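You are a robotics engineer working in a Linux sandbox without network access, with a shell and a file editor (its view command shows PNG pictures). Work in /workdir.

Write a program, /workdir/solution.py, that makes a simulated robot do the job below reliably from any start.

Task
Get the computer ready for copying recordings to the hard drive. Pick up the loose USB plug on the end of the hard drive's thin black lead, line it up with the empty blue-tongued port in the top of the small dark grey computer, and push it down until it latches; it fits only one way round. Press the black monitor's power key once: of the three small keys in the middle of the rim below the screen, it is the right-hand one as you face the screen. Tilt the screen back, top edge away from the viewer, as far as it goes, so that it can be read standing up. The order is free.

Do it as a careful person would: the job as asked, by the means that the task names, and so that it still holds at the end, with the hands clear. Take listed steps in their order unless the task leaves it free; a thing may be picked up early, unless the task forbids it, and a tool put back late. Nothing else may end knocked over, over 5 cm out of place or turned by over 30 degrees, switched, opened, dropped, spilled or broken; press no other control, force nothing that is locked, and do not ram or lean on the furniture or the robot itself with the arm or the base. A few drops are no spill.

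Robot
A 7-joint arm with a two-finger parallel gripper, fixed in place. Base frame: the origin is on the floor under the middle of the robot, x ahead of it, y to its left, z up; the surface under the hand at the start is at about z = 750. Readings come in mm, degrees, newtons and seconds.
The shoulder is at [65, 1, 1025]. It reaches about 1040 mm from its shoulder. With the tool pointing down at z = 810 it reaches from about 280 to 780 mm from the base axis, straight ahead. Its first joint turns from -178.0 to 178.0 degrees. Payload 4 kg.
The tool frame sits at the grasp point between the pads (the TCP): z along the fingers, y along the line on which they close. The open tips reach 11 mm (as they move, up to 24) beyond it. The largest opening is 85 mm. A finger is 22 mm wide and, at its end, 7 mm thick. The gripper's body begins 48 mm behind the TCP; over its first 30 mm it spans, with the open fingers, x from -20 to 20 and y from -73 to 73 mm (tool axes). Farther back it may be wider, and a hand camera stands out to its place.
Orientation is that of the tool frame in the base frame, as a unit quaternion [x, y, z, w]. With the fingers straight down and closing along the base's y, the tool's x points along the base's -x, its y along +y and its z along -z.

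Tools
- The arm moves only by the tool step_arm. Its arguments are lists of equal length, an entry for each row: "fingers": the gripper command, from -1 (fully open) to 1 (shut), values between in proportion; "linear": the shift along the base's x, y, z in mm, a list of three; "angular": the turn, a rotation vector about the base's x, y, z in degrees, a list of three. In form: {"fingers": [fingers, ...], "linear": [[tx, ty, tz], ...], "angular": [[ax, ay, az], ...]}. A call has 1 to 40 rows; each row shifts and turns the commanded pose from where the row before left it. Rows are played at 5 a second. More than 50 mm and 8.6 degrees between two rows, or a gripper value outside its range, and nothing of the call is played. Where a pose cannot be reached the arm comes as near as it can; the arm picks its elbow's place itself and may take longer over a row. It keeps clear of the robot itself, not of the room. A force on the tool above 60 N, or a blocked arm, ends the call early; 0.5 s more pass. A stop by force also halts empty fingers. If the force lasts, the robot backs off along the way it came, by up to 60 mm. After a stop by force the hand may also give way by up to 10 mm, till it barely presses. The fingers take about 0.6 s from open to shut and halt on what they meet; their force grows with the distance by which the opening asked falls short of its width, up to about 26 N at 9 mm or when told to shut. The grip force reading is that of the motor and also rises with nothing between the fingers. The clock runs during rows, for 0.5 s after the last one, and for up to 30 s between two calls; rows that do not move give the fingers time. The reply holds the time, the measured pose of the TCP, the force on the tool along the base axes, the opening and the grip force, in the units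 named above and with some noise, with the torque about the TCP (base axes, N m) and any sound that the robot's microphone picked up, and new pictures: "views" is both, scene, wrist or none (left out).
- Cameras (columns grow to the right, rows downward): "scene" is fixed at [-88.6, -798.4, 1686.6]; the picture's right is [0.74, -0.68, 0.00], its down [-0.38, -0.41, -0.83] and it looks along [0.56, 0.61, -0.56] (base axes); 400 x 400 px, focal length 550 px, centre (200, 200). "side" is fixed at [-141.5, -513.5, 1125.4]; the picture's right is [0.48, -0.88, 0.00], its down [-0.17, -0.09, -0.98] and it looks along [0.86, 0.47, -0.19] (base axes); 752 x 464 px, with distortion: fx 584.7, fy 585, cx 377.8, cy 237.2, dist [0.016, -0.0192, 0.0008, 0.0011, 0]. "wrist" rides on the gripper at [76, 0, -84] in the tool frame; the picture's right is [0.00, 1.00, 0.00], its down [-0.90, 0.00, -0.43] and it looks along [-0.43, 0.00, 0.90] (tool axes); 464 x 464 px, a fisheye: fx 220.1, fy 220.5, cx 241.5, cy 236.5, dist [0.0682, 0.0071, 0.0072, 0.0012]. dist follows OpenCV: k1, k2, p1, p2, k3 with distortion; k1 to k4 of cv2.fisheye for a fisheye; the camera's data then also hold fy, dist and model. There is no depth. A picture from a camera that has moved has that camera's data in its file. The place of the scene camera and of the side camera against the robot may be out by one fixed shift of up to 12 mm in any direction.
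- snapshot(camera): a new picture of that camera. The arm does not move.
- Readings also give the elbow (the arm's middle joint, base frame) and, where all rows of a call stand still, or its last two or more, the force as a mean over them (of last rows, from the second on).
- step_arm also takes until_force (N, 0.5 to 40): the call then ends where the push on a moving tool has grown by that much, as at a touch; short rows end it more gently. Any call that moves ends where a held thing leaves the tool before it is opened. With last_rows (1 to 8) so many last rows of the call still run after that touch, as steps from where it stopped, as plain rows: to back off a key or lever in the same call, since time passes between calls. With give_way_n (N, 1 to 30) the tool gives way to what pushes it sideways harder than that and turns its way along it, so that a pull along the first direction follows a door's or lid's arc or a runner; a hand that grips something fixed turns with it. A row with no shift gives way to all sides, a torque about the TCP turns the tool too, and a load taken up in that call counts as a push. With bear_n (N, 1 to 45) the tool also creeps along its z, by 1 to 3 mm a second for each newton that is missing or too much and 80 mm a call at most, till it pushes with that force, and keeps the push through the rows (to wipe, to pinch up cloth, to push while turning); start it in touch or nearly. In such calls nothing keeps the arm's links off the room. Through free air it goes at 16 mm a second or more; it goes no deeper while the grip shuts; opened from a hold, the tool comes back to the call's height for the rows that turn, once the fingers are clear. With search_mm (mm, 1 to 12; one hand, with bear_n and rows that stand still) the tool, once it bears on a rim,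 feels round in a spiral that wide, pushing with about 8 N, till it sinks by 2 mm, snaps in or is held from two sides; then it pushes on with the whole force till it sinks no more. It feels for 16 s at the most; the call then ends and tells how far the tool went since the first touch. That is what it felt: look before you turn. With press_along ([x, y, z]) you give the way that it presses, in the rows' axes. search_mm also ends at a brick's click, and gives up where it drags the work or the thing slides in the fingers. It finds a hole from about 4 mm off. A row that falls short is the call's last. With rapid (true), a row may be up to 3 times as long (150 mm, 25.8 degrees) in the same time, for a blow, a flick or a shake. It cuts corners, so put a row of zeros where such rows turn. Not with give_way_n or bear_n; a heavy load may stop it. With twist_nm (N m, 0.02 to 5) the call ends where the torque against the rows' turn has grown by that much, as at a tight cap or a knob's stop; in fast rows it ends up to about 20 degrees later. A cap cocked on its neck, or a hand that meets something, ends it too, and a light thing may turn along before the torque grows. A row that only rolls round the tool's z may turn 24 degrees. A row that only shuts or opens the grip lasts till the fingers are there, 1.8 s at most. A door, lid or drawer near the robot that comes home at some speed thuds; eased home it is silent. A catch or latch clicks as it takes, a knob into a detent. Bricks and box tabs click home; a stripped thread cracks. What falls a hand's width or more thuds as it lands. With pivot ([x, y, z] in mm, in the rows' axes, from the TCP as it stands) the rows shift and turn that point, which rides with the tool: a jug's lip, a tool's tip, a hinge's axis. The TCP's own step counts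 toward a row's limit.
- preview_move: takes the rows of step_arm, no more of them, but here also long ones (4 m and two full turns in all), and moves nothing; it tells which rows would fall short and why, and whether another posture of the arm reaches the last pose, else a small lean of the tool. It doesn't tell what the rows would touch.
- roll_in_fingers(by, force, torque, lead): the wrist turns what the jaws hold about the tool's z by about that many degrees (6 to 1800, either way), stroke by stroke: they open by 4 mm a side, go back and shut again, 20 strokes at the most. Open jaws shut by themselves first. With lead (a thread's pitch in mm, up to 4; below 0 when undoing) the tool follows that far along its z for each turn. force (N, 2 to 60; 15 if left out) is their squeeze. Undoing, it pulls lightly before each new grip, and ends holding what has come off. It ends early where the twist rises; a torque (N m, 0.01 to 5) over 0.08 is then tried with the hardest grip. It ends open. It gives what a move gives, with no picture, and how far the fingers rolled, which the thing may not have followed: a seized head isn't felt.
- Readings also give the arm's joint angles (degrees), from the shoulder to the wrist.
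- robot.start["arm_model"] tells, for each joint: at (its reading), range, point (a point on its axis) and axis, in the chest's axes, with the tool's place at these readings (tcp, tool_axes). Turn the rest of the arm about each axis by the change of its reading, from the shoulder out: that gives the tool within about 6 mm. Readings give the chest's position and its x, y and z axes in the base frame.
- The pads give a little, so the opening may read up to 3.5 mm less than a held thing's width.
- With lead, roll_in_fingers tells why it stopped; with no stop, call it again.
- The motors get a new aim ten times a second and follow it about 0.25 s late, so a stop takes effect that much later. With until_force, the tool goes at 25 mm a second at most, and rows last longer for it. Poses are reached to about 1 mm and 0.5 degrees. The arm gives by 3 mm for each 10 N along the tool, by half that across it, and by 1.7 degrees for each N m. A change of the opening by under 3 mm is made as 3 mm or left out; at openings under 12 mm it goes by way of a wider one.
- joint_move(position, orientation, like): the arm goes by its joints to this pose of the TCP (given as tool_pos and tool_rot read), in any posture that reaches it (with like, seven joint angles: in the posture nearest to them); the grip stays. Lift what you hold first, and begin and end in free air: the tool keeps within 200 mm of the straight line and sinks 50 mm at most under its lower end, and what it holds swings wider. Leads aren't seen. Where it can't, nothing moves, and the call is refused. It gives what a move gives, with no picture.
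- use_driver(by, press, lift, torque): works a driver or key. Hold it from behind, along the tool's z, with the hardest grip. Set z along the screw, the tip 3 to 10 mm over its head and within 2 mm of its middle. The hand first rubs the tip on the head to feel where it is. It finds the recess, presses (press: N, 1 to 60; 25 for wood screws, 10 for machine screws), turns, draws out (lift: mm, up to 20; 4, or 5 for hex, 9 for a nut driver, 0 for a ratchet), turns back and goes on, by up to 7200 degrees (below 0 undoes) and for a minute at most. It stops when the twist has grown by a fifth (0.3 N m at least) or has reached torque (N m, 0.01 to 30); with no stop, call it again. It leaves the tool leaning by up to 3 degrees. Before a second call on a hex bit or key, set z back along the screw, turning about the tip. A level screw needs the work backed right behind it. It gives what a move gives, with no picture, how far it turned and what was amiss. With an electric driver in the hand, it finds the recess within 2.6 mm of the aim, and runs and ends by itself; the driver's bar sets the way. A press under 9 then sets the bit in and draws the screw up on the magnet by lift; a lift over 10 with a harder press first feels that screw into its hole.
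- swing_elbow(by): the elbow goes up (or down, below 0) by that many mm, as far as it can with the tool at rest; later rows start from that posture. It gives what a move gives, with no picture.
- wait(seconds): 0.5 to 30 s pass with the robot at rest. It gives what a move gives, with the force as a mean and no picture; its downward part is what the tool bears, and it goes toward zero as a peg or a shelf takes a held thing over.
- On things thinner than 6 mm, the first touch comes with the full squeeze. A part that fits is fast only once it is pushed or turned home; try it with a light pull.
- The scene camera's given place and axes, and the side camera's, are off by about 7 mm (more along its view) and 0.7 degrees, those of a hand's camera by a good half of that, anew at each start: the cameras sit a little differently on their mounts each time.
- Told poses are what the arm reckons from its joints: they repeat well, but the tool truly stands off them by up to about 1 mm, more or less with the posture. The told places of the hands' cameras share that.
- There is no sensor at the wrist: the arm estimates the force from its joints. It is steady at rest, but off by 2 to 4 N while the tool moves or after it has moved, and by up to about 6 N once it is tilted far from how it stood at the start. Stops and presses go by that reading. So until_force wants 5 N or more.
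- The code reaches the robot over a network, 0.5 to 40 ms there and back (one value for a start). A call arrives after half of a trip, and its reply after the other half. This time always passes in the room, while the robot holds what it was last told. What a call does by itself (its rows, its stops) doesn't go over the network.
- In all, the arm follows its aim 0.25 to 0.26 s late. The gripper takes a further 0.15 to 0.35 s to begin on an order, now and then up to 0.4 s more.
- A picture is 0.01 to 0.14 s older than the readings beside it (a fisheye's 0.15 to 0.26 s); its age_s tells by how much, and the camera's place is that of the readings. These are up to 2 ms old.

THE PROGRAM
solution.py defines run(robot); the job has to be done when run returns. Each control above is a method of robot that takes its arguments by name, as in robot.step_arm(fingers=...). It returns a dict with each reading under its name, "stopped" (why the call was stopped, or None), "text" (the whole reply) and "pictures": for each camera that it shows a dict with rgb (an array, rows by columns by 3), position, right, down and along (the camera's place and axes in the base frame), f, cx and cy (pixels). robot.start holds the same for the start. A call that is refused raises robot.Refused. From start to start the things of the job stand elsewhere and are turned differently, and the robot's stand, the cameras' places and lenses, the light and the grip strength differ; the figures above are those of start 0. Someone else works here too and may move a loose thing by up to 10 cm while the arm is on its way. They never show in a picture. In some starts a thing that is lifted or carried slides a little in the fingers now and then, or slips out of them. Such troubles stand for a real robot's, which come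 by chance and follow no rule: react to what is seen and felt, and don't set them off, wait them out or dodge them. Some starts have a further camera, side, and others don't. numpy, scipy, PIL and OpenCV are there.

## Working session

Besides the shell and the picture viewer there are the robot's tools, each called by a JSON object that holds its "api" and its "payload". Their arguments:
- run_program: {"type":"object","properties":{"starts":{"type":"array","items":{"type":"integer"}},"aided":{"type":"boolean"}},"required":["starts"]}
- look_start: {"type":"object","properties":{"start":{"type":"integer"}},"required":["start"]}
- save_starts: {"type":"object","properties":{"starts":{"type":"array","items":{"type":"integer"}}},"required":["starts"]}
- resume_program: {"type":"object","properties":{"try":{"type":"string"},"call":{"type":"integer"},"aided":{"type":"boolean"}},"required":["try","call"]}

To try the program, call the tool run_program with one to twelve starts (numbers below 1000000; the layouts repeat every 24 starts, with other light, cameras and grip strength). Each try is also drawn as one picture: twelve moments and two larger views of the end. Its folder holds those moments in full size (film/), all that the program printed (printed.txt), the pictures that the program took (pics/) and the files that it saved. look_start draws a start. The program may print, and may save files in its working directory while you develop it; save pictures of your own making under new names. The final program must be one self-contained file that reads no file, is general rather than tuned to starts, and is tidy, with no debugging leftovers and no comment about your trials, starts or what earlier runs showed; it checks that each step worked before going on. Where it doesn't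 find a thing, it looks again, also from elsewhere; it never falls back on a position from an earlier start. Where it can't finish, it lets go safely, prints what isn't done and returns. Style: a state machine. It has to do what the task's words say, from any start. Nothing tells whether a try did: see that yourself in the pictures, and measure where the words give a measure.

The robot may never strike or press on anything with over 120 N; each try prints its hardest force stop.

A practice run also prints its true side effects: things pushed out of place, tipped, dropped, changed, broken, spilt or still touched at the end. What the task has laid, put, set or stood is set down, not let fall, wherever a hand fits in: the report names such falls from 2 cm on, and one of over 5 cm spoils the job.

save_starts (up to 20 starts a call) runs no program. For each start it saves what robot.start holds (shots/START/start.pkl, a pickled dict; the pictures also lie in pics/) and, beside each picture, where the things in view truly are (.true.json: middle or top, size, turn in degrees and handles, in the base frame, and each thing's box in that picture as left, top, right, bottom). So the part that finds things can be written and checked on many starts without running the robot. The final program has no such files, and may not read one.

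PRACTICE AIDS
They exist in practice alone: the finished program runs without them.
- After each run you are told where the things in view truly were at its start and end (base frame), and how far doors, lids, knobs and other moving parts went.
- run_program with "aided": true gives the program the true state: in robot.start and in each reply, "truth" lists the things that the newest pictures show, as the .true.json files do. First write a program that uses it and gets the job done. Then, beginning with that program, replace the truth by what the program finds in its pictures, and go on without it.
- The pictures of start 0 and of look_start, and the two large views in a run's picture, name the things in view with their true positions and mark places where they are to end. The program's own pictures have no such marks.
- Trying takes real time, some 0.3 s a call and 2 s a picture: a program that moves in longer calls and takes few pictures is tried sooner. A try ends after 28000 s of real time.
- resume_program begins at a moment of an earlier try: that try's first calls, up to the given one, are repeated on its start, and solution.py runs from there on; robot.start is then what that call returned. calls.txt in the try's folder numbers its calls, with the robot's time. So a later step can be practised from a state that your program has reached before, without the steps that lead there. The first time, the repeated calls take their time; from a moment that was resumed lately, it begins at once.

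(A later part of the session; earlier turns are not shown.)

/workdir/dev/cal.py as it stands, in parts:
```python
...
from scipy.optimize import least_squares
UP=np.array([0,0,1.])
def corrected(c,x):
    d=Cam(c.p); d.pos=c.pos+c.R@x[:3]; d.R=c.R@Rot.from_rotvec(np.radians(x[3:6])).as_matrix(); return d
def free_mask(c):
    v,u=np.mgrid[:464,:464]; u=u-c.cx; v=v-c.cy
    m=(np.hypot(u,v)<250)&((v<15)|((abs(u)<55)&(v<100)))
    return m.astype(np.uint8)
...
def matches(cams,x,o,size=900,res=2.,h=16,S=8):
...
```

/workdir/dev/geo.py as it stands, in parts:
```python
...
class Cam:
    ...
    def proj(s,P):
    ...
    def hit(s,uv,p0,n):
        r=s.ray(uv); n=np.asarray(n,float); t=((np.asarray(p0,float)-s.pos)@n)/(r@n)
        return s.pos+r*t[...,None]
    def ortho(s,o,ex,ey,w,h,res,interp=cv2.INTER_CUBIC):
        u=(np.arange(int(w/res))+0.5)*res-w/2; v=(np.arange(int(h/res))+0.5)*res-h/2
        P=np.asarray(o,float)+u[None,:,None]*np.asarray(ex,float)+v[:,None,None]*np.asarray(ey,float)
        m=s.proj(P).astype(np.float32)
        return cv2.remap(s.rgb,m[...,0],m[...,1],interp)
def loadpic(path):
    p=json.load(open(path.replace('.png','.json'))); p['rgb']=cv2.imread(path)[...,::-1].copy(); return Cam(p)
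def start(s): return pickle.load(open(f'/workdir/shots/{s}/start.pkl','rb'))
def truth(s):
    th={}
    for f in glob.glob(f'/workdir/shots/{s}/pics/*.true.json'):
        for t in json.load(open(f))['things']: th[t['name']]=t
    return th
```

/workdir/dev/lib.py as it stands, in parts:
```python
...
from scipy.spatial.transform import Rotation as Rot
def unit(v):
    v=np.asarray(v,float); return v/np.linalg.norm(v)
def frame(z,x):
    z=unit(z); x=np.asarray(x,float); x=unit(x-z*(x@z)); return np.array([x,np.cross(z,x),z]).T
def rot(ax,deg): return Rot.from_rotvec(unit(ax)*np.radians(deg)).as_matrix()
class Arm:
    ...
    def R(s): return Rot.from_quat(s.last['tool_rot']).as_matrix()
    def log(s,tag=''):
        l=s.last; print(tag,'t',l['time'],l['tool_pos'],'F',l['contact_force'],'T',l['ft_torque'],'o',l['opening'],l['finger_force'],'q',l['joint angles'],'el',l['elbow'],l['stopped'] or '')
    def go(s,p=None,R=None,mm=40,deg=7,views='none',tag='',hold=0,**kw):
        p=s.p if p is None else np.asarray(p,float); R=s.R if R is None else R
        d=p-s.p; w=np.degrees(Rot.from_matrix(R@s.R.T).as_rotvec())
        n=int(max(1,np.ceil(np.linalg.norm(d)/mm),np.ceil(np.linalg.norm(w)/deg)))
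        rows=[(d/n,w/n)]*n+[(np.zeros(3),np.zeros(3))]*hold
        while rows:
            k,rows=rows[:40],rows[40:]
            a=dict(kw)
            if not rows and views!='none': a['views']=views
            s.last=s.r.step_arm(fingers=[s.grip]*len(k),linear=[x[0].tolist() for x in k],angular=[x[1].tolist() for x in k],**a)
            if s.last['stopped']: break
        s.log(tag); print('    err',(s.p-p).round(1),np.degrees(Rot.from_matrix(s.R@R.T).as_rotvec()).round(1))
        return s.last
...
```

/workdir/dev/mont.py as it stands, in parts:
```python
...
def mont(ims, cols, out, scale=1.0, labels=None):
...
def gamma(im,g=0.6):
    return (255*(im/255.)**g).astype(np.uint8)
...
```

View /workdir/view/a.png

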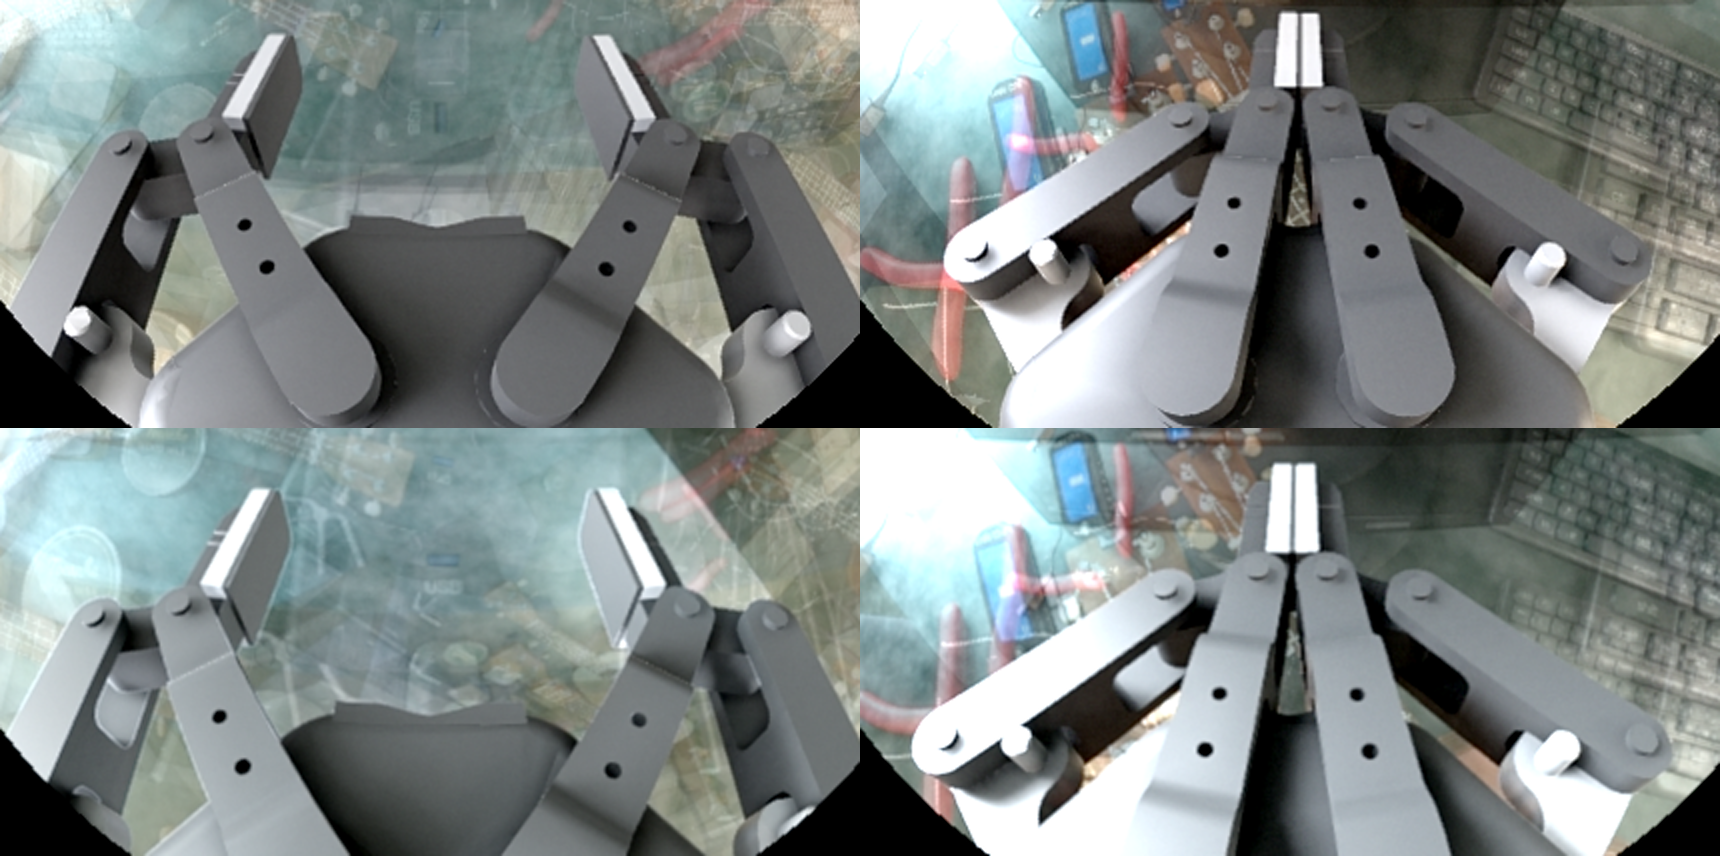

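```bash
cd /workdir; python3 - <<'E'
s=open('dev/lib.py').read()
s=s.replace("print(tag,'t'","LOG(tag,'t'").replace("print('    err'","LOG('    err'")
s=s.replace("def unit(v):","UP=np.array([0,0,1.])\ndef LOG(*a):\n    with open('log.txt','a') as f: print(*a,file=f)\ndef hd(a): return np.array([np.cos(np.radians(a)),np.sin(np.radians(a)),0])\ndef lean(az,t): return frame(hd(az)*np.sin(np.radians(t))-UP*np.cos(np.radians(t)),hd(az)*np.cos(np.radians(t))+UP*np.sin(np.radians(t)))\ndef unit(v):")
open('dev/lib.py','w').write(s)
E
cat > solution.py <<'E'
import sys, pickle; sys.path.insert(0,'/workdir/dev')
from lib import *
def run(robot):
    a=Arm(robot); rec=[]
    p=a.p; p[2]=1240
    a.go(p)
    a.last=robot.joint_move(position=[400,100,1240],orientation=Rot.from_matrix(lean(0,25)).as_quat().tolist(),like=[15,0,0,80,0,75,0])
    C=np.array([470,90,750.])
    def view(R,d):
        al=R@np.array([-0.431,0,0.902]); up=R@np.array([0.902,0,0.431])
        v=unit(al+0.25*up)
        a.go(C-v*d-R@np.array([76,0,-84]),R,views='wrist',hold=3); rec.append({k:v for k,v in a.last.items() if k!='truth'})
    a.go([430,100,1000],lean(0,10))
    for az,t,side,d in [(0,10,0,200),(0,-25,0,200),(0,25,0,200),(60,10,0,200),(60,40,0,200),(120,10,0,190),(120,-20,0,200),(60,-20,0,190),(0,10,30,200),(0,10,-25,200),(-60,10,0,190),(-60,35,0,200),(-120,10,0,200),(-120,35,0,200),(-60,5,0,320),(0,5,0,320)]:
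        view(rot(hd(az),side)@lean(az,t),d)
    a.grip=1; a.go(hold=6,views='wrist'); rec.append(a.last)
    a.go([300,100,1000],lean(0,0),views='wrist')
    pickle.dump(rec,open('rec.pkl','wb'))
E
```

```text
(no output)
```

{"api": "run_program", "payload": {"starts": [0,3,13]}}

```text
start 0: the program ran to its end; ended at 62 s after 21 calls; force stops 0; side effects: none; picture: runs/005_start0/film.png
truly, at the start (base frame, mm): hard drive plug middle [442.0, -159.0, 757.0], turned 33.0 degrees; small computer middle [878.0, 175.0, 815.0], turned 172.0 degrees; monitor power key middle [621.0, -348.0, 820.0], slid to -0.0 (shut 0.0, open 1.0); monitor screen middle [636.0, -334.0, 962.0], turned to 0.0 degrees (shut -15.0, open 4.0)
truly, at the end (base frame, mm): hard drive plug middle [442.0, -159.0, 757.0], turned 33.0 degrees; small computer middle [878.0, 175.0, 815.0], turned 172.0 degrees; monitor power key middle [621.0, -348.0, 820.0], slid to -0.0 (shut 0.0, open 1.0); monitor screen middle [636.0, -334.0, 962.0], turned to 0.0 degrees (shut -15.0, open 4.0); hard drive lead middle [540.0, -27.0, 753.0]; spruce ukulele e string tuning peg middle [548.0, 339.0, 765.0], turned to 0.0 degrees (shut 0.0, open 360.0); spruce ukulele a string tuning peg middle [548.0, 373.0, 774.0], turned to 0.0 degrees (shut 0.0, open 360.0); side cutting pliers middle [352.0, -279.0, 757.0], turned -90.0 degrees
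truly, parts that move: monitor power key slides from 0 (shut) to 1 (open) mm: -0 at the start, -0 to -0 on the way, -0 at the end; monitor screen turns from -15 (shut) to 4 (open) degrees: 0 at the start, 0 to 0 on the way, 0 at the end; spruce ukulele e string tuning peg turns from 0 (shut) to 360 (open) degrees: 0 at the start, 0 to 0 on the way, 0 at the end; spruce ukulele a string tuning peg turns from 0 (shut) to 360 (open) degrees: 0 at the start, 0 to 0 on the way, 0 at the end; capo lever turns from 0 (shut) to -24 (open) degrees: 0 at the start, 0 to 0 on the way, 0 at the end; pliers handle turns from 0 (shut) to 62 (open) degrees: -0 at the start, -0 to -0 on the way, -0 at the end; spruce ukulele c string tuning peg turns from 0 (shut) to 360 (open) degrees: -0 at the start, -0 to -0 on the way, -0 at the end; spruce ukulele g string tuning peg turns from 0 (shut) to 360 (open) degrees: -0 at the start, -0 to -0 on the way, -0 at the end

start 3: the program ran to its end; ended at 62 s after 21 calls; force stops 0; side effects: none; picture: runs/005_start3/film.png
truly, at the start (base frame, mm): hard drive plug middle [442.0, -159.0, 757.0], turned 33.0 degrees; small computer middle [881.0, 111.0, 815.0], turned -98.0 degrees; monitor power key middle [621.0, -348.0, 820.0], slid to -0.0 (shut 0.0, open 1.0); monitor screen middle [636.0, -334.0, 962.0], turned to 0.0 degrees (shut -15.0, open 4.0); hard drive lead middle [540.0, -27.0, 753.0]
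truly, at the end (base frame, mm): hard drive plug middle [442.0, -159.0, 757.0], turned 33.0 degrees; small computer middle [881.0, 111.0, 815.0], turned -98.0 degrees; monitor power key middle [621.0, -348.0, 820.0], slid to -0.0 (shut 0.0, open 1.0); monitor screen middle [636.0, -334.0, 962.0], turned to 0.0 degrees (shut -15.0, open 4.0); hard drive lead middle [540.0, -27.0, 753.0]; spruce ukulele e string tuning peg middle [548.0, 339.0, 765.0], turned to 0.0 degrees (shut 0.0, open 360.0); spruce ukulele a string tuning peg middle [548.0, 373.0, 774.0], turned to 0.0 degrees (shut 0.0, open 360.0); side cutting pliers middle [352.0, -279.0, 757.0], turned -90.0 degrees
truly, parts that move: monitor power key slides from 0 (shut) to 1 (open) mm: -0 at the start, -0 to -0 on the way, -0 at the end; monitor screen turns from -15 (shut) to 4 (open) degrees: 0 at the start, 0 to 0 on the way, 0 at the end; capo lever turns from 0 (shut) to -24 (open) degrees: 0 at the start, 0 to 0 on the way, 0 at the end; pliers handle turns from 0 (shut) to 62 (open) degrees: -0 at the start, -0 to -0 on the way, -0 at the end; spruce ukulele e string tuning peg turns from 0 (shut) to 360 (open) degrees: 0 at the start, 0 to 0 on the way, 0 at the end; spruce ukulele a string tuning peg turns from 0 (shut) to 360 (open) degrees: 0 at the start, 0 to 0 on the way, 0 at the end; spruce ukulele c string tuning peg turns from 0 (shut) to 360 (open) degrees: -0 at the start, -0 to -0 on the way, -0 at the end; tuner display turns from -150 (shut) to 150 (open) degrees: -0 at the start, -0 to -0 on the way, -0 at the end

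start 13: the program ran to its end; ended at 62 s after 21 calls; force stops 0; side effects: none; picture: runs/005_start13/film.png
truly, at the start (base frame, mm): hard drive plug middle [442.0, -159.0, 757.0], turned 33.0 degrees; small computer middle [923.0, 131.0, 815.0], turned -173.0 degrees; monitor power key middle [621.0, -348.0, 820.0], slid to -0.0 (shut 0.0, open 1.0); monitor screen middle [636.0, -334.0, 962.0], turned to 0.0 degrees (shut -15.0, open 4.0); spruce ukulele e string tuning peg middle [548.0, 339.0, 765.0], turned to 0.0 degrees (shut 0.0, open 360.0); capo lever middle [739.0, 265.0, 755.0], turned to 0.0 degrees (shut 0.0, open -24.0); ukulele capo middle [732.0, 292.0, 755.0], turned -90.0 degrees
truly, at the end (base frame, mm): hard drive plug middle [442.0, -159.0, 757.0], turned 33.0 degrees; small computer middle [923.0, 131.0, 815.0], turned -173.0 degrees; monitor power key middle [621.0, -348.0, 820.0], slid to -0.0 (shut 0.0, open 1.0); monitor screen middle [636.0, -334.0, 962.0], turned to 0.0 degrees (shut -15.0, open 4.0); hard drive lead middle [540.0, -27.0, 753.0]; spruce ukulele e string tuning peg middle [548.0, 339.0, 765.0], turned to 0.0 degrees (shut 0.0, open 360.0); spruce ukulele a string tuning peg middle [548.0, 373.0, 774.0], turned to 0.0 degrees (shut 0.0, open 360.0); side cutting pliers middle [352.0, -279.0, 757.0], turned -90.0 degrees
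truly, parts that move: monitor power key slides from 0 (shut) to 1 (open) mm: -0 at the start, -0 to -0 on the way, -0 at the end; monitor screen turns from -15 (shut) to 4 (open) degrees: 0 at the start, 0 to 0 on the way, 0 at the end; spruce ukulele e string tuning peg turns from 0 (shut) to 360 (open) degrees: 0 at the start, 0 to 0 on the way, 0 at the end; capo lever turns from 0 (shut) to -24 (open) degrees: 0 at the start, 0 to 0 on the way, 0 at the end; pliers handle turns from 0 (shut) to 62 (open) degrees: -0 at the start, -0 to -0 on the way, -0 at the end; spruce ukulele a string tuning peg turns from 0 (shut) to 360 (open) degrees: 0 at the start, 0 to 0 on the way, 0 at the end; spruce ukulele c string tuning peg turns from 0 (shut) to 360 (open) degrees: -0 at the start, -0 to -0 on the way, -0 at the end; spruce ukulele g string tuning peg turns from 0 (shut) to 360 (open) degrees: -0 at the start, -0 to -0 on the way, -0 at the end
```

```bash
cd /workdir; ls runs/005_start0; cat > dev/cal3.py <<'E'
from cal2 import *
import cal
np.set_printoptions(suppress=True,linewidth=200)
out={}
for s in (0,3,13):
    rec=pickle.load(open(f'runs/005_start{s}/rec.pkl','rb'))[:-1]
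    cams=[Cam(r['pictures']['wrist']) for r in rec]
    Rt=[Rot.from_quat(r['tool_rot']).as_matrix() for r in rec]
    # told camera minus tool
    A=np.vstack([np.hstack([R,np.eye(3)]) for R in Rt]); b=np.concatenate([c.pos-r['tool_pos'] for c,r in zip(cams,rec)])
    sol=np.linalg.lstsq(A,b,rcond=None)[0]; print('mount+base offset',sol.round(2),(A@sol-b).std().round(2))
    Rm=Rot.from_matrix([R.T@c.R for R,c in zip(Rt,cams)]).mean().as_matrix(); print(Rm.round(4))
    o=np.array([470,90,750.]); x=np.zeros(7)
    for it,S in enumerate((14,4)):
        M=matches(cams,x,o,size=420,res=1.2,h=18,S=S); x=least_squares(resid,x,args=(cams,M,100),loss='cauchy',f_scale=(3,1)[it],x_scale=[1,1,1,.1,.1,.1,1],diff_step=None).x
    def px(c,v): return c.proj(c.pos+v@c.R.T)
    M=[(i,j,px(cams[i],a)[::2],px(cams[j],b)[::2],((np.linalg.norm(a,axis=1)+np.linalg.norm(b,axis=1))/1000)[::2]) for i,j,a,b in M]
    print(s,x.round(2),sum(len(m[2]) for m in M))
    for src in('told','tool'):
        cs=[Cam(c.p) for c in cams]
        if src=='tool':
            for c,r,R in zip(cs,rec,Rt): c.pos=np.array(r['tool_pos'])+c.R@Rm.T@np.array([76,0,-84.])
        for nm,sg,pv in(('base',[10,10,10,1,1,1,10,.01,.01,.01,.01,.01,1,1],0),('intr',[10,10,10,1,1,1,10,3,5,5,3,1,1,1],0))+((('intr+pv',[10,10,10,1,1,1,10,3,5,5,3,1,1,1],1),) if src=='tool' else ()):
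            sig=np.array(sg+([.3,.3,.3,.05,.05,.05]*len(cams) if pv else [])); x0=np.zeros(len(sig)); x0[:7]=x
            so=least_squares(res2,x0,args=(cs,M,sig,pv),x_scale=sig,max_nfev=12)
            print(s,src,nm,so.x[:14].round(2),round(so.cost),np.median(abs(so.fun[:-len(sig)])*.5).round(2))
            if pv: print('pv std',so.x[14:].reshape(-1,6).std(0).round(2))
    out[s]=(so.x[:14],Rm)
pickle.dump(out,open('dev/cal3.pkl','wb'))
E
time python3 dev/cal3.py
```

```text
calls.txt
film
film.png
log.txt
pics
printed.txt
rec.pkl
solution.py
mount+base offset [ 76.5    0.   -83.62  -0.66  -0.39   0.06] 0.18
[[-0.0002 -0.9024 -0.431 ]
 [ 1.     -0.0001 -0.0005]
 [ 0.0004 -0.431   0.9024]]
0 [ 0.47  1.58 -9.93 -0.2   0.26  0.31 -0.64] 5382
0 told base [ 0.4   1.6  -9.88 -0.21  0.28  0.31 -0.7   0.01 -0.03 -0.   -0.02 -0.05 -0.07 -0.01] 10240 0.59
0 told intr [  0.08   1.58 -10.06  -0.16  -0.4    0.25  -0.72   0.26  -2.97  -0.14  -0.05  -0.13  -0.04  -0.01] 9766 0.57
0 tool base [ 0.44  0.72 -9.61 -0.25  0.29  0.26 -0.74  0.01 -0.03 -0.01 -0.04 -0.05 -0.09  0.02] 10737 0.62
0 tool intr [ 0.01  0.54 -9.54 -0.03 -0.51  0.18 -0.68 -0.03 -3.53 -1.11 -0.29 -0.1  -0.07  0.04] 10024 0.58
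0 tool intr+pv [ 1.04 -0.15 -6.15 -0.16  0.16 -0.13 -0.36  0.21 -0.36 -0.35 -0.22 -0.05 -0.02 -0.13] 4695 0.25
pv std [0.24 0.23 0.78 0.06 0.06 0.03]
mount+base offset [ 76.75   0.01 -84.42   0.96   0.45   0.18] 0.17
[[ 0.0006 -0.9027 -0.4303]
 [ 1.      0.0007 -0.0001]
 [ 0.0003 -0.4303  0.9027]]
3 [ 4.14 -0.86  6.38 -0.16 -0.05 -0.02  0.06] 4105
3 told base [ 4.12 -0.84  6.27 -0.17 -0.05 -0.    0.18  0.   -0.01 -0.   -0.03 -0.05 -0.01  0.08] 5981 0.44
3 told intr [ 3.99 -0.91  6.42 -0.11 -0.36 -0.03  0.17  0.08 -1.33 -0.27 -0.19 -0.08 -0.02  0.08] 5829 0.43
3 tool base [ 4.14 -1.19  5.54 -0.12 -0.04 -0.05  0.12  0.01 -0.01  0.   -0.03 -0.06 -0.08  0.16] 5944 0.45
3 tool intr [ 3.99 -1.13  5.37 -0.2  -0.34 -0.08  0.08  0.44 -1.34  0.51 -0.12 -0.09 -0.07  0.16] 5790 0.44
3 tool intr+pv [ 4.42 -2.22  8.38 -0.14 -0.17  0.07  0.3   0.41 -0.05 -0.09 -0.23 -0.06 -0.01 -0.02] 4394 0.29
pv std [0.23 0.2  0.67 0.07 0.04 0.04]
mount+base offset [ 76.85  -0.01 -84.64  -0.61  -0.79  -0.04] 0.17
[[-0.0007 -0.9028 -0.43  ]
 [ 1.     -0.0006 -0.0005]
 [ 0.0002 -0.43    0.9028]]
13 [-0.14  0.63 -0.67 -0.42 -0.13 -0.07  0.45] 4470
13 told base [-0.17  0.64 -0.75 -0.43 -0.13 -0.04  0.28  0.01 -0.01 -0.01 -0.05 -0.03 -0.25 -0.01] 7088 0.49
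13 told intr [-0.34  0.36 -0.24 -0.18 -0.46 -0.03  0.32 -0.02 -1.4  -1.18 -0.38 -0.01 -0.25  0.01] 6809 0.48
13 tool base [-0.29  0.18 -1.66 -0.42 -0.09 -0.06  0.4   0.01 -0.02 -0.01 -0.04 -0.03 -0.25 -0.02] 7932 0.55
13 tool intr [-0.52 -0.2  -1.02 -0.11 -0.59 -0.06  0.44 -0.07 -2.1  -1.53 -0.39  0.   -0.24 -0.  ] 7547 0.54
13 tool intr+pv [ 0.18 -0.19  1.83 -0.24 -0.25 -0.    0.96  0.28 -0.11 -0.1  -0.14 -0.06 -0.14  0.  ] 4450 0.28
pv std [0.32 0.2  0.7  0.08 0.05 0.04]
real	5m59.780s
user	6m18.062s
sys	0m0.585s
```

```bash
cd /workdir; cat > dev/grip.py <<'E'
import sys,glob,time; sys.path.insert(0,'/workdir/dev')
from geo import *; from mont import *
from scipy.optimize import least_squares
from scipy import ndimage as ni
np.set_printoptions(suppress=True,linewidth=200)
base=dict(start(0)['pictures']['wrist']); base['cx']-=.5; base['cy']-=.5
a=np.radians(25.5)
base.update(position=[76,0,-84],right=[0,1,0],down=[-np.cos(a),0,-np.sin(a)],along=[-np.sin(a),0,np.cos(a)])
def cam(x):
    c=Cam(base); c.pos=c.pos+c.R@x[:3]; c.R=c.R@Rot.from_rotvec(np.radians(x[3:6])).as_matrix(); return c
def link(op):
    y=37-(85.4-op)/2; return np.array([y,np.sqrt(57.49**2-y*y)])
def holes(m,op):
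    l=link(op)/57.49; n=np.array([l[1],-l[0]]); P=[]
    for sg in(-1,1):
        for s in m[1:3]:
            q=np.array([13.2,-77.5+m[4]])+s*l+m[3]*n; P.append([m[0],sg*q[0],q[1]])
    return np.array(P)
def blobs(g):
    g=np.log(g+8.); return cv2.GaussianBlur(g,(0,0),4.5)-cv2.GaussianBlur(g,(0,0),1.8)
def find(g,P):
    b=blobs(g); c=cam(np.zeros(6))
    G=np.stack(np.meshgrid(np.arange(-14,14.1,.7),np.arange(-14,14.1,.7),np.arange(-24,24.1,1.5),indexing='ij'),-1).reshape(-1,3)
    uv=c.proj(P[None]-(G@c.R.T)[:,None]); v=ni.map_coordinates(b,[uv[...,1],uv[...,0]],order=1)
    sc=np.minimum(v,0.15).sum(1)+v.min(1); k=sc.argmax(); out=[]
    for u,w in np.round(uv[k]).astype(int):
        p=b[w-4:w+5,u-4:u+5]; j,i=np.unravel_index(p.argmax(),p.shape); u+=i-4; w+=j-4
        out.append([u+.5*(b[w,u-1]-b[w,u+1])/(b[w,u-1]-2*b[w,u]+b[w,u+1]),w+.5*(b[w-1,u]-b[w+1,u])/(b[w-1,u]-2*b[w,u]+b[w+1,u])])
    return np.array(out),v[k]
if __name__=='__main__':
    c=cam(np.array([.7,.5,-8,-.2,.2,0]))
    for xh in(14,16,18,20):
        P=c.hit([(142,362),(153.5,383.5),(334.5,363),(323,384)],[xh,0,0],[1,0,0]); print(xh,P[:,1:].round(1).tolist())
E
python3 dev/grip.py
```

```text
14 [[-32.0, -52.8], [-25.8, -60.0], [31.8, -53.0], [25.8, -60.0]]
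16 [[-31.0, -54.0], [-25.0, -61.0], [30.9, -54.2], [25.1, -61.0]]
18 [[-30.0, -55.1], [-24.2, -61.9], [29.9, -55.4], [24.3, -62.0]]
20 [[-29.0, -56.3], [-23.4, -62.9], [29.0, -56.6], [23.5, -62.9]]
```

```bash
cd /workdir; cat > dev/grip2.py <<'E'
from grip import *
def grey(fs): return np.mean([cv2.imread(f).astype(np.float32).mean(2) for f in fs],0)
sets={}
for s,run in((0,'004'),(17,'004'),(23,'004')):
    f=sorted(glob.glob(f'runs/{run}_start{s}/pics/*wrist.png')); sets[(run,s)]=[(grey(f[:9]),85.2),(grey(f[9:]),0.)]
for s,run in((0,'005'),(3,'005'),(13,'005')):
    f=sorted(glob.glob(f'runs/{run}_start{s}/pics/*wrist.png')); sets[(run,s)]=[(grey(f[:-2]),85.2),(grey(f[-2:]),0.)]
def pad(m,op,sg):
    tip=11+link(op)[1]-44+m[5]; y0=sg*(op/2+m[6]); y1=sg*(op/2+m[7]); z0=tip-m[8]
    E=[((11,y0,z0),(11,y0,tip)),((11,y1,z0),(11,y1,tip)),((11,y0,tip),(11,y1,tip)),((11,y0,z0),(11,y1,z0))]
    if op>50: E+=[((-11,sg*op/2,z0),(-11,sg*op/2,tip)),((-11,sg*op/2,tip),(11,sg*op/2,tip))]
    else: E=E[1:]
    return np.array(E,float)
def samples(m,op):
    P=[];D=[]
    for sg in(-1,1):
        for a,b in pad(m,op,sg):
            n=3 if abs(a[1]-b[1])>1 else 6
            for t in np.linspace(.25,.75,n): P.append(a+t*(b-a)); D.append((b-a)/np.linalg.norm(b-a))
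    return np.array(P),np.array(D)
m=np.array([16,29.3,20,-1.,0,0,1,7,37.5]); X={k:np.zeros(6) for k in sets}; H={}
for k,v in sets.items():
    H[k]=[find(g,holes(m,op))[0] for g,op in v]
    X[k]=least_squares(lambda x:np.r_[(cam(x).proj(holes(m,85.2))-H[k][0]).ravel(),x[3:]*3],np.zeros(6)).x
keys=list(sets)
def edges(k,m,x,rng):
    out=[]
    for g,op in sets[k]:
        P,D=samples(m,op); c=cam(x); uv=c.proj(P); t=c.proj(P+D*.1)-uv; n=np.stack([-t[:,1],t[:,0]],1); n/=np.linalg.norm(n,axis=1,keepdims=True)
        s=np.arange(-rng,rng+.01,.1); q=uv[:,None]+s[None,:,None]*n[:,None]
        pr=ni.map_coordinates(cv2.GaussianBlur(g,(0,0),.5),[q[...,1],q[...,0]],order=3); d=abs(np.gradient(pr,axis=1)); j=d.argmax(1)
        out.append((uv+s[j][:,None]*n,n,((j>0)&(j<len(s)-1)&(d.max(1)>.3))*1.))
    return out
def res(z,E):
    m=z[:9]; r=[]
    for i,k in enumerate(keys):
        x=z[9+6*i:15+6*i]; c=cam(x)
        for (g,op),h,e in zip(sets[k],H[k],E[k]):
            r.append((c.proj(holes(m,op))-h).ravel()*2)
            r.append(((c.proj(samples(m,op)[0])-e[0])*e[1]).sum(1)*e[2]*.7)
        r.append(x[3:]*.3)
    return np.concatenate(r+[[z[5]*5]])
z=np.r_[m,np.concatenate([X[k] for k in keys])]
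for rng in(4,3,2,2):
    E={k:edges(k,z[:9],z[9+6*i:15+6*i],rng) for i,k in enumerate(keys)}
    so=least_squares(res,z,args=(E,),loss='cauchy',f_scale=.5); z=so.x
    print(z[:9].round(2),np.median(abs(so.fun)).round(3))
for i,k in enumerate(keys): print(k,z[9+6*i:15+6*i].round(2))
print(holes(z[:9],85.2).round(2),holes(z[:9],0).round(2))
ims=[]
for i in(0,4):
  k=keys[i]
  for g,op in sets[k]:
    im=cv2.cvtColor(gamma(cv2.resize(g,None,fx=4,fy=4,interpolation=cv2.INTER_CUBIC).clip(0,255),.6),cv2.COLOR_GRAY2BGR); c=cam(z[9+6*i:15+6*i])
    for u in c.proj(np.r_[samples(z[:9],op)[0],holes(z[:9],op)]): cv2.circle(im,tuple(np.round(u*4+1.5).astype(int)),1,(0,0,255),-1)
    ims.append(im[1000:1600,450:1450])
mont(ims,2,'view/a.png',.8)
xs=[]
for s in range(24):
    g=start(s)['pictures']['wrist']['rgb'].astype(np.float32).mean(2); P=holes(z[:9],85.2); h,v=find(g,P)
    so=least_squares(lambda x:np.r_[(cam(x).proj(P)-h).ravel()/.25,x[3:]/.3],np.zeros(6)); xs.append(so.x); print(s,so.x.round(2),v.round(2),(abs(so.fun[:8]).max()*.25).round(2))
print(np.mean(xs,0),np.std(xs,0))
E
python3 dev/grip2.py
```

```text
Traceback (most recent call last):
  File "/workdir/dev/grip2.py", line 46, in <module>
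    so=least_squares(res,z,args=(E,),loss='cauchy',f_scale=.5); z=so.x
  File "/workdir/dev/grip2.py", line 40, in res
    r.append(((c.proj(samples(m,op)[0])-e[0])*e[1]).sum(1)*e[2]*.7)
               ~~~~~~~~~~~~~~~~~~~~~~~~^~~~~
ValueError: operands could not be broadcast together with shapes (72,2) (60,2) 
```

View /workdir/view/a.png

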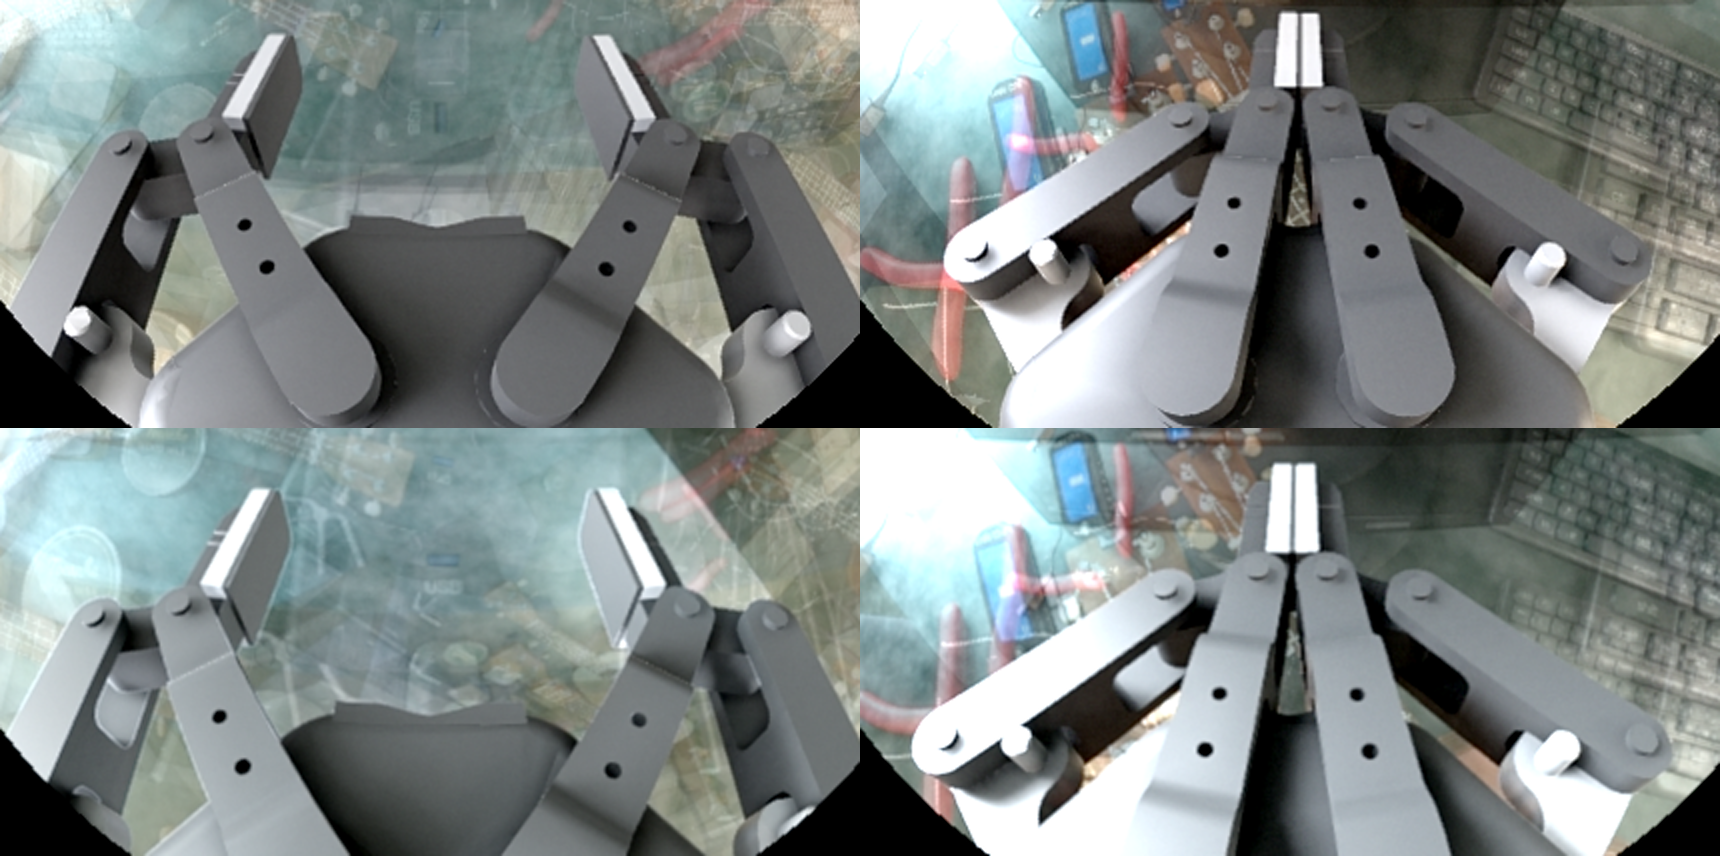

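```bash
cd /workdir; sed -i 's/n=3 if abs(a\[1\]-b\[1\])>1 else 6/n=3 if a[1]!=b[1] else 6/' dev/grip2.py; python3 - <<'E'
s=open('/workdir/dev/grip2.py').read()
s=s.replace("m=np.array([16,29.3,20,-1.,0,0,1,7,37.5])","m=np.array([17,29,20,-1.,0,0,.5,5,33])")
s=s.replace("return np.concatenate(r+[[z[5]*5]])","return np.concatenate(r+[[z[5]*5,(z[6]-.5)*2,(z[7]-5)*2]])")
s=s.replace("for rng in(4,3,2,2):","for rng in(3,3,2,2):")
open('/workdir/dev/grip2.py','w').write(s)
E
python3 dev/grip2.py
```

```text
[14.71 28.39 19.01  0.14  0.38  0.    1.91  5.89 36.14] 0.121
[14.15 28.24 18.96  0.08  3.32  0.    0.97  5.92 34.84] 0.203
[14.4  28.17 18.94  0.05  3.97  0.    0.84  5.85 34.29] 0.141
[14.47 28.16 18.93  0.04  4.13 -0.    0.81  5.84 34.16] 0.128
('004', 0) [ 0.89  1.09 -6.64  0.46  0.08 -0.09]
('004', 17) [-4.32 -0.02  3.17  0.6  -0.09  0.36]
('004', 23) [ 2.33 -5.69  2.63 -0.    0.08  0.13]
('005', 0) [ 1.05  1.31 -6.54  0.6   0.02 -0.07]
('005', 3) [ 4.15 -2.1   9.79  0.16 -0.27 -0.06]
('005', 13) [-0.54  0.54  2.53  0.37 -0.15 -0.2 ]
[[ 14.47 -31.31 -51.81]
 [ 14.47 -25.39 -58.88]
 [ 14.47  31.31 -51.81]
 [ 14.47  25.39 -58.88]] [[ 14.47 -10.45 -45.35]
 [ 14.47 -11.37 -54.53]
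 [ 14.47  10.45 -45.35]
 [ 14.47  11.37 -54.53]]
0 [ 0.82  0.68 -6.18  0.04 -0.02 -0.18] [0.71 0.77 0.65 0.69] 0.22
1 [ 2.73  0.67  7.67 -0.03 -0.19 -0.11] [0.65 0.75 0.55 0.68] 0.36
2 [ 1.27 -4.01 -2.91 -0.   -0.07  0.07] [0.58 0.49 0.52 0.65] 0.2
3 [ 3.84 -1.93  9.97  0.11  0.09 -0.06] [0.56 0.62 0.64 0.65] 0.22
4 [ 0.81 -3.25 13.07  0.02 -0.12 -0.28] [0.53 0.53 0.62 0.67] 0.29
5 [ 2.06 -3.86  4.68  0.08 -0.1  -0.02] [0.42 0.73 0.88 0.91] 0.27
6 [ 1.01 -4.43  2.15  0.01  0.11  0.09] [0.68 0.7  0.64 0.63] 0.12
7 [2.9  1.52 8.87 0.02 0.12 0.03] [0.54 0.67 0.63 0.65] 0.29
8 [ 4.78  2.83  2.59  0.11 -0.21 -0.39] [0.64 0.8  0.57 0.83] 0.37
9 [ 1.92 -0.82  0.11 -0.03  0.07  0.11] [0.48 0.51 0.67 0.79] 0.16
10 [-1.92 -0.85 -1.1  -0.03  0.06  0.07] [0.34 0.46 0.59 0.57] 0.06
11 [-1.12 -1.04 11.53 -0.18 -0.13 -0.31] [0.4  0.61 0.68 0.77] 0.42
12 [ 5.17 -1.86  6.75 -0.06 -0.6   0.05] [0.52 0.63 0.36 0.47] 1.03
13 [-0.56  0.18  2.66  0.02 -0.24 -0.22] [0.54 0.54 0.68 0.68] 0.26
14 [ 1.3  -0.95 -6.01  0.06 -0.29 -0.11] [0.39 0.34 0.44 0.56] 0.29
15 [-1.19  1.61 10.77 -0.06  0.19  0.24] [0.37 0.48 0.49 0.56] 0.26
16 [ 0.77 -1.35  5.37  0.08  0.07  0.24] [0.5  0.53 0.8  0.75] 0.24
17 [-4.78 -0.38  3.88  0.04  0.14  0.16] [0.41 0.45 0.51 0.62] 0.23
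18 [ 0.63 -0.67  6.57  0.03  0.34  0.5 ] [0.61 0.62 0.45 0.61] 0.52
19 [-0.   -3.69 -1.32  0.05 -0.04  0.1 ] [0.53 0.7  0.54 0.63] 0.15
20 [ 3.56  0.06  7.18  0.12 -0.05 -0.11] [0.31 0.56 0.37 0.56] 0.36
21 [ 1.01  1.19 -6.7  -0.03 -0.2  -0.14] [0.27 0.41 0.39 0.61] 0.19
22 [ 1.51 -7.17  2.26  0.03  0.18 -0.15] [0.53 0.52 0.74 0.76] 0.51
23 [ 2.34 -5.46  2.95  0.04 -0.17  0.06] [0.8  0.82 0.44 0.53] 0.54
[ 1.20199354 -1.37410925  3.53319312  0.01781537 -0.04374523 -0.01514316] [2.15132571 2.40568418 5.49921044 0.0640885  0.19460952 0.19626178]
```

```bash
cd /workdir; cat > dev/grip3.py <<'E'
from grip import *
def grey(fs): return np.mean([cv2.imread(f).astype(np.float32).mean(2) for f in fs],0)
BA={0:[0.4,1.6,-9.88,-0.21,0.28,0.31],3:[4.12,-0.84,6.27,-0.17,-0.05,0],13:[-0.17,0.64,-0.75,-0.43,-0.13,-0.04]}
PV={0:[1.04,-0.15,-6.15,-0.16,0.16,-0.13],3:[4.42,-2.22,8.38,-0.14,-0.17,0.07],13:[0.18,-0.19,1.83,-0.24,-0.25,0]}
m0=np.array([14.47,28.16,18.93,0.04,4.13]); H={}; G={}
for s in BA:
    f=sorted(glob.glob(f'runs/005_start{s}/pics/*wrist.png')); G[s]=grey(f[:-2]),grey(f[-2:]); H[s]=[find(G[s][0],holes(m0,85.2))[0],find(G[s][1],holes(m0,0))[0]]
for nm,B in(('base',BA),('pv',PV)):
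    C={s:cam(np.array(B[s])+[0,0,0,.13,-.13,0]) for s in B}
    so=least_squares(lambda m:np.concatenate([(C[s].proj(holes(m,op))-h).ravel() for s in B for op,h in zip((85.2,0),H[s])]),m0)
    print(nm,so.x.round(2),so.fun.std().round(2),holes(so.x,85.2).round(2).tolist())
    # where do the pad tips come out with these cameras?
    for s in B:
        g=G[s][1]; z=np.arange(-20,35,.1); uv=C[s].proj(np.stack([11+0*z,3.3+0*z,z],1)); pr=ni.map_coordinates(g,[uv[:,1],uv[:,0]],order=3); d=np.gradient(pr)
        g=G[s][0]; y=np.arange(38,55,.05); o=[]
        for sg in(-1,1):
            uv=C[s].proj(np.stack([11+0*y,sg*y,0*y],1)); e=np.gradient(ni.map_coordinates(g,[uv[:,1],uv[:,0]],order=3)); o+=[y[e.argmax()].round(1),y[e.argmin()].round(1)]
        print('  ',s,'closed pad z',z[d.argmax()].round(1),z[d.argmin()].round(1),'open pad y',o)
E
python3 dev/grip3.py
```

```text
base [15.86 27.84 18.73 -0.11  0.13] 1.12 [[15.86, -30.99, -55.95], [15.86, -25.13, -62.94], [15.86, 30.99, -55.95], [15.86, 25.13, -62.94]]
   0 closed pad z -13.5 19.7 open pad y [np.float64(44.2), np.float64(49.7), np.float64(42.9), np.float64(48.0)]
   3 closed pad z -13.8 20.3 open pad y [np.float64(43.2), np.float64(48.6), np.float64(43.4), np.float64(48.7)]
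   13 closed pad z -13.0 20.5 open pad y [np.float64(43.6), np.float64(48.9), np.float64(43.6), np.float64(49.0)]
pv [18.22 26.7  17.92 -0.57  2.85] 1.36 [[18.22, -29.9, -53.81], [18.22, -24.27, -60.54], [18.22, 29.9, -53.81], [18.22, 24.27, -60.54]]
   0 closed pad z -9.2 24.0 open pad y [np.float64(43.7), np.float64(48.9), np.float64(43.7), np.float64(48.7)]
   3 closed pad z -10.9 23.4 open pad y [np.float64(43.6), np.float64(48.9), np.float64(43.8), np.float64(49.0)]
   13 closed pad z -10.3 23.4 open pad y [np.float64(43.5), np.float64(48.8), np.float64(43.6), np.float64(48.9)]
```

```bash
cd /workdir; cat >> dev/grip3.py <<'E'
def hp(m): return np.array([[m[0],-m[1],m[2]],[m[0],-m[3],m[4]],[m[0],m[1],m[2]],[m[0],m[3],m[4]]])
so=least_squares(lambda m:np.concatenate([(C[s].proj(hp(m))-H[s][0]).ravel() for s in B]),[16,30,-54,24,-60]); print(so.x.round(2),so.fun.round(1))
so=least_squares(lambda m:np.concatenate([(C[s].proj(hp(m))-H[s][1]).ravel() for s in B]),[16,10,-45,11,-54]); print(so.x.round(2),so.fun.round(1))
for xh in(14,16,18):
    so=least_squares(lambda m:np.concatenate([(C[s].proj(hp(np.r_[xh,m]))-H[s][0]).ravel() for s in B]),[30,-54,24,-60]); print(xh,so.x.round(2),so.fun.std().round(2))
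    s2=least_squares(lambda m:np.concatenate([(C[s].proj(hp(np.r_[xh,m]))-H[s][1]).ravel() for s in B]),[10,-45,11,-54]); print(xh,s2.x.round(2),s2.fun.std().round(2))
    for v in(so.x,s2.x):
        d=v[:2]-v[2:]; print('    len',np.linalg.norm(d).round(2),'ang',np.degrees(np.arctan2(d[0],d[1])).round(1))
    P=hp(np.r_[xh,so.x])
    for s in B:
        x=least_squares(lambda x:np.r_[(cam(x).proj(P)-H[s][0]).ravel()/.4,x[3:]/.25],np.zeros(6)).x; c=cam(x)
        g=G[s][1]; z=np.arange(-20,35,.1); uv=c.proj(np.stack([11+0*z,3.3+0*z,z],1)); d=np.gradient(ni.map_coordinates(g,[uv[:,1],uv[:,0]],order=3))
        print('   ',s,x.round(2),z[d.argmax()].round(1),z[d.argmin()].round(1))
E
python3 dev/grip3.py | tail -26
```

```text
   0 closed pad z -9.2 24.0 open pad y [np.float64(43.7), np.float64(48.9), np.float64(43.7), np.float64(48.7)]
   3 closed pad z -10.9 23.4 open pad y [np.float64(43.6), np.float64(48.9), np.float64(43.8), np.float64(49.0)]
   13 closed pad z -10.3 23.4 open pad y [np.float64(43.5), np.float64(48.8), np.float64(43.6), np.float64(48.9)]
[ 20.28  28.77 -55.05  23.26 -61.44] [-1.   1.2 -0.9  1.3 -0.4  1.3 -0.5  1.5 -1.6 -0.7 -2.  -0.9 -2.  -0.4 -2.  -0.4 -1.2 -0.6 -1.2 -0.8 -1.2 -0.4 -1.4 -0.3]
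[ 20.11   9.6  -48.98  10.44 -57.45] [-0.1  1.1 -0.5  1.5  0.2  1.4 -0.2  1.9 -1.5 -0.6 -2.3 -0.9 -1.8 -0.6 -2.3 -0.8 -1.1 -0.4 -1.3 -0.4 -1.  -0.5 -1.4 -0.9]
14 [ 31.98 -52.11  25.85 -59.22] 1.92
14 [ 10.64 -45.47  11.57 -54.87] 1.85
    len 9.4 ang 40.7
    len 9.45 ang -5.7
    0 [ 1.07  0.35 -7.41  0.   -0.05 -0.06] -10.4 23.0
    3 [ 4.06 -2.45  9.12 -0.01 -0.18 -0.13] -10.2 24.0
    13 [-0.55 -0.06  1.79  0.01 -0.16 -0.16] -10.2 23.6
16 [ 30.96 -53.04  25.02 -59.93] 1.57
16 [ 10.3  -46.62  11.2  -55.72] 1.54
    len 9.09 ang 40.8
    len 9.14 ang -5.7
    0 [ 1.03  0.28 -7.11  0.   -0.05 -0.06] -10.2 23.1
    3 [ 3.93 -2.42  8.9  -0.01 -0.18 -0.13] -10.3 23.9
    13 [-0.54 -0.11  1.8   0.   -0.16 -0.16] -10.1 23.7
18 [ 29.94 -53.98  24.2  -60.64] 1.24
18 [  9.96 -47.77  10.83 -56.56] 1.27
    len 8.79 ang 40.8
    len 8.84 ang -5.7
    0 [ 1.    0.22 -6.8   0.   -0.05 -0.06] -10.0 23.3
    3 [ 3.8  -2.4   8.68 -0.01 -0.18 -0.13] -10.5 23.8
    13 [-0.52 -0.16  1.81  0.   -0.16 -0.16] -10.0 23.8
```

```bash
cd /workdir
cat > dev/wc.py <<'E'
import sys,glob,time; sys.path.insert(0,'/workdir/dev')
from geo import *; from mont import *
import grip
from scipy.optimize import least_squares
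np.set_printoptions(suppress=True,linewidth=200)
HOLES=np.array([[18,-29.95,-54],[18,-24.2,-60.65],[18,29.95,-54],[18,24.2,-60.65]])
def calib(rgbs):
    g=np.mean([r.astype(np.float32).mean(2) for r in rgbs],0); h,v=grip.find(g,HOLES)
    return least_squares(lambda x:np.r_[(grip.cam(x).proj(HOLES)-h).ravel()/.4,x[3:]/.25],np.zeros(6)).x
def fix(c,x):
    d=Cam(c.p); d.cx-=.5; d.cy-=.5; d.pos=c.pos+c.R@x[:3]; d.R=c.R@Rot.from_rotvec(np.radians(x[3:6])).as_matrix(); return d
def load(run,n=3):
    f=sorted(glob.glob(f'/workdir/runs/{run}/pics/*wrist.png')); cams=[loadpic(p) for p in f]
    x=calib([c.rgb for c in cams[:n]]); out=[fix(c,x) for c in cams]
    for c,p in zip(out,f): c.name=p.split('/')[-1][:3]; c.x=x
    return out
def hd(a): return np.array([np.cos(np.radians(a)),np.sin(np.radians(a)),0])
E
python3 - <<'E'
import sys; sys.path.insert(0,'/workdir/dev')
from wc import *
ims=[]
for s in(0,17,23):
    C=load(f'004_start{s}'); T=truth(s); c=T['small computer']; ex=hd(c['yaw']); ey=hd(c['yaw']+90); o=np.array(c['centre'])+[0,0,65]
    def grid(im,res,step):
        im=gamma(im[...,::-1],.7).copy(); n=im.shape[0]
        for k in np.arange(-n/2*res//step*step,n/2*res,step):
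            q=int(round(n/2+k/res)); cv2.line(im,(q,0),(q,8),(0,255,255)); cv2.line(im,(0,q),(8,q),(0,255,255))
        cv2.drawMarker(im,(n//2,n//2),(0,0,255),0,10); return im
    ims.append(grid(C[5].ortho(o,ex,-ey,240,240,0.6),.6,10))
    ims.append(grid(C[6].ortho(o-30*ex-70*ey,ex,-ey,40,40,0.1),.1,5))
    p=np.array(T['hard drive plug']['centre']); a=T['hard drive plug']['yaw']-33
    ims.append(grid(C[8].ortho(p+[0,0,7],hd(a-90),hd(a+180),80,80,0.2),.2,10))
    m=T['monitor screen']; r=np.array(m['axis']); r/=np.linalg.norm(r); n=np.cross([0,0,1],r); key=np.array(m['centre'])+4*r-20*n; key[2]=820
    ims.append(grid(C[11].ortho(key,r,[0,0,-1],100,100,.25),.25,10))
mont(ims,4,'view/a.png')
E
```

```text
(no output)
```

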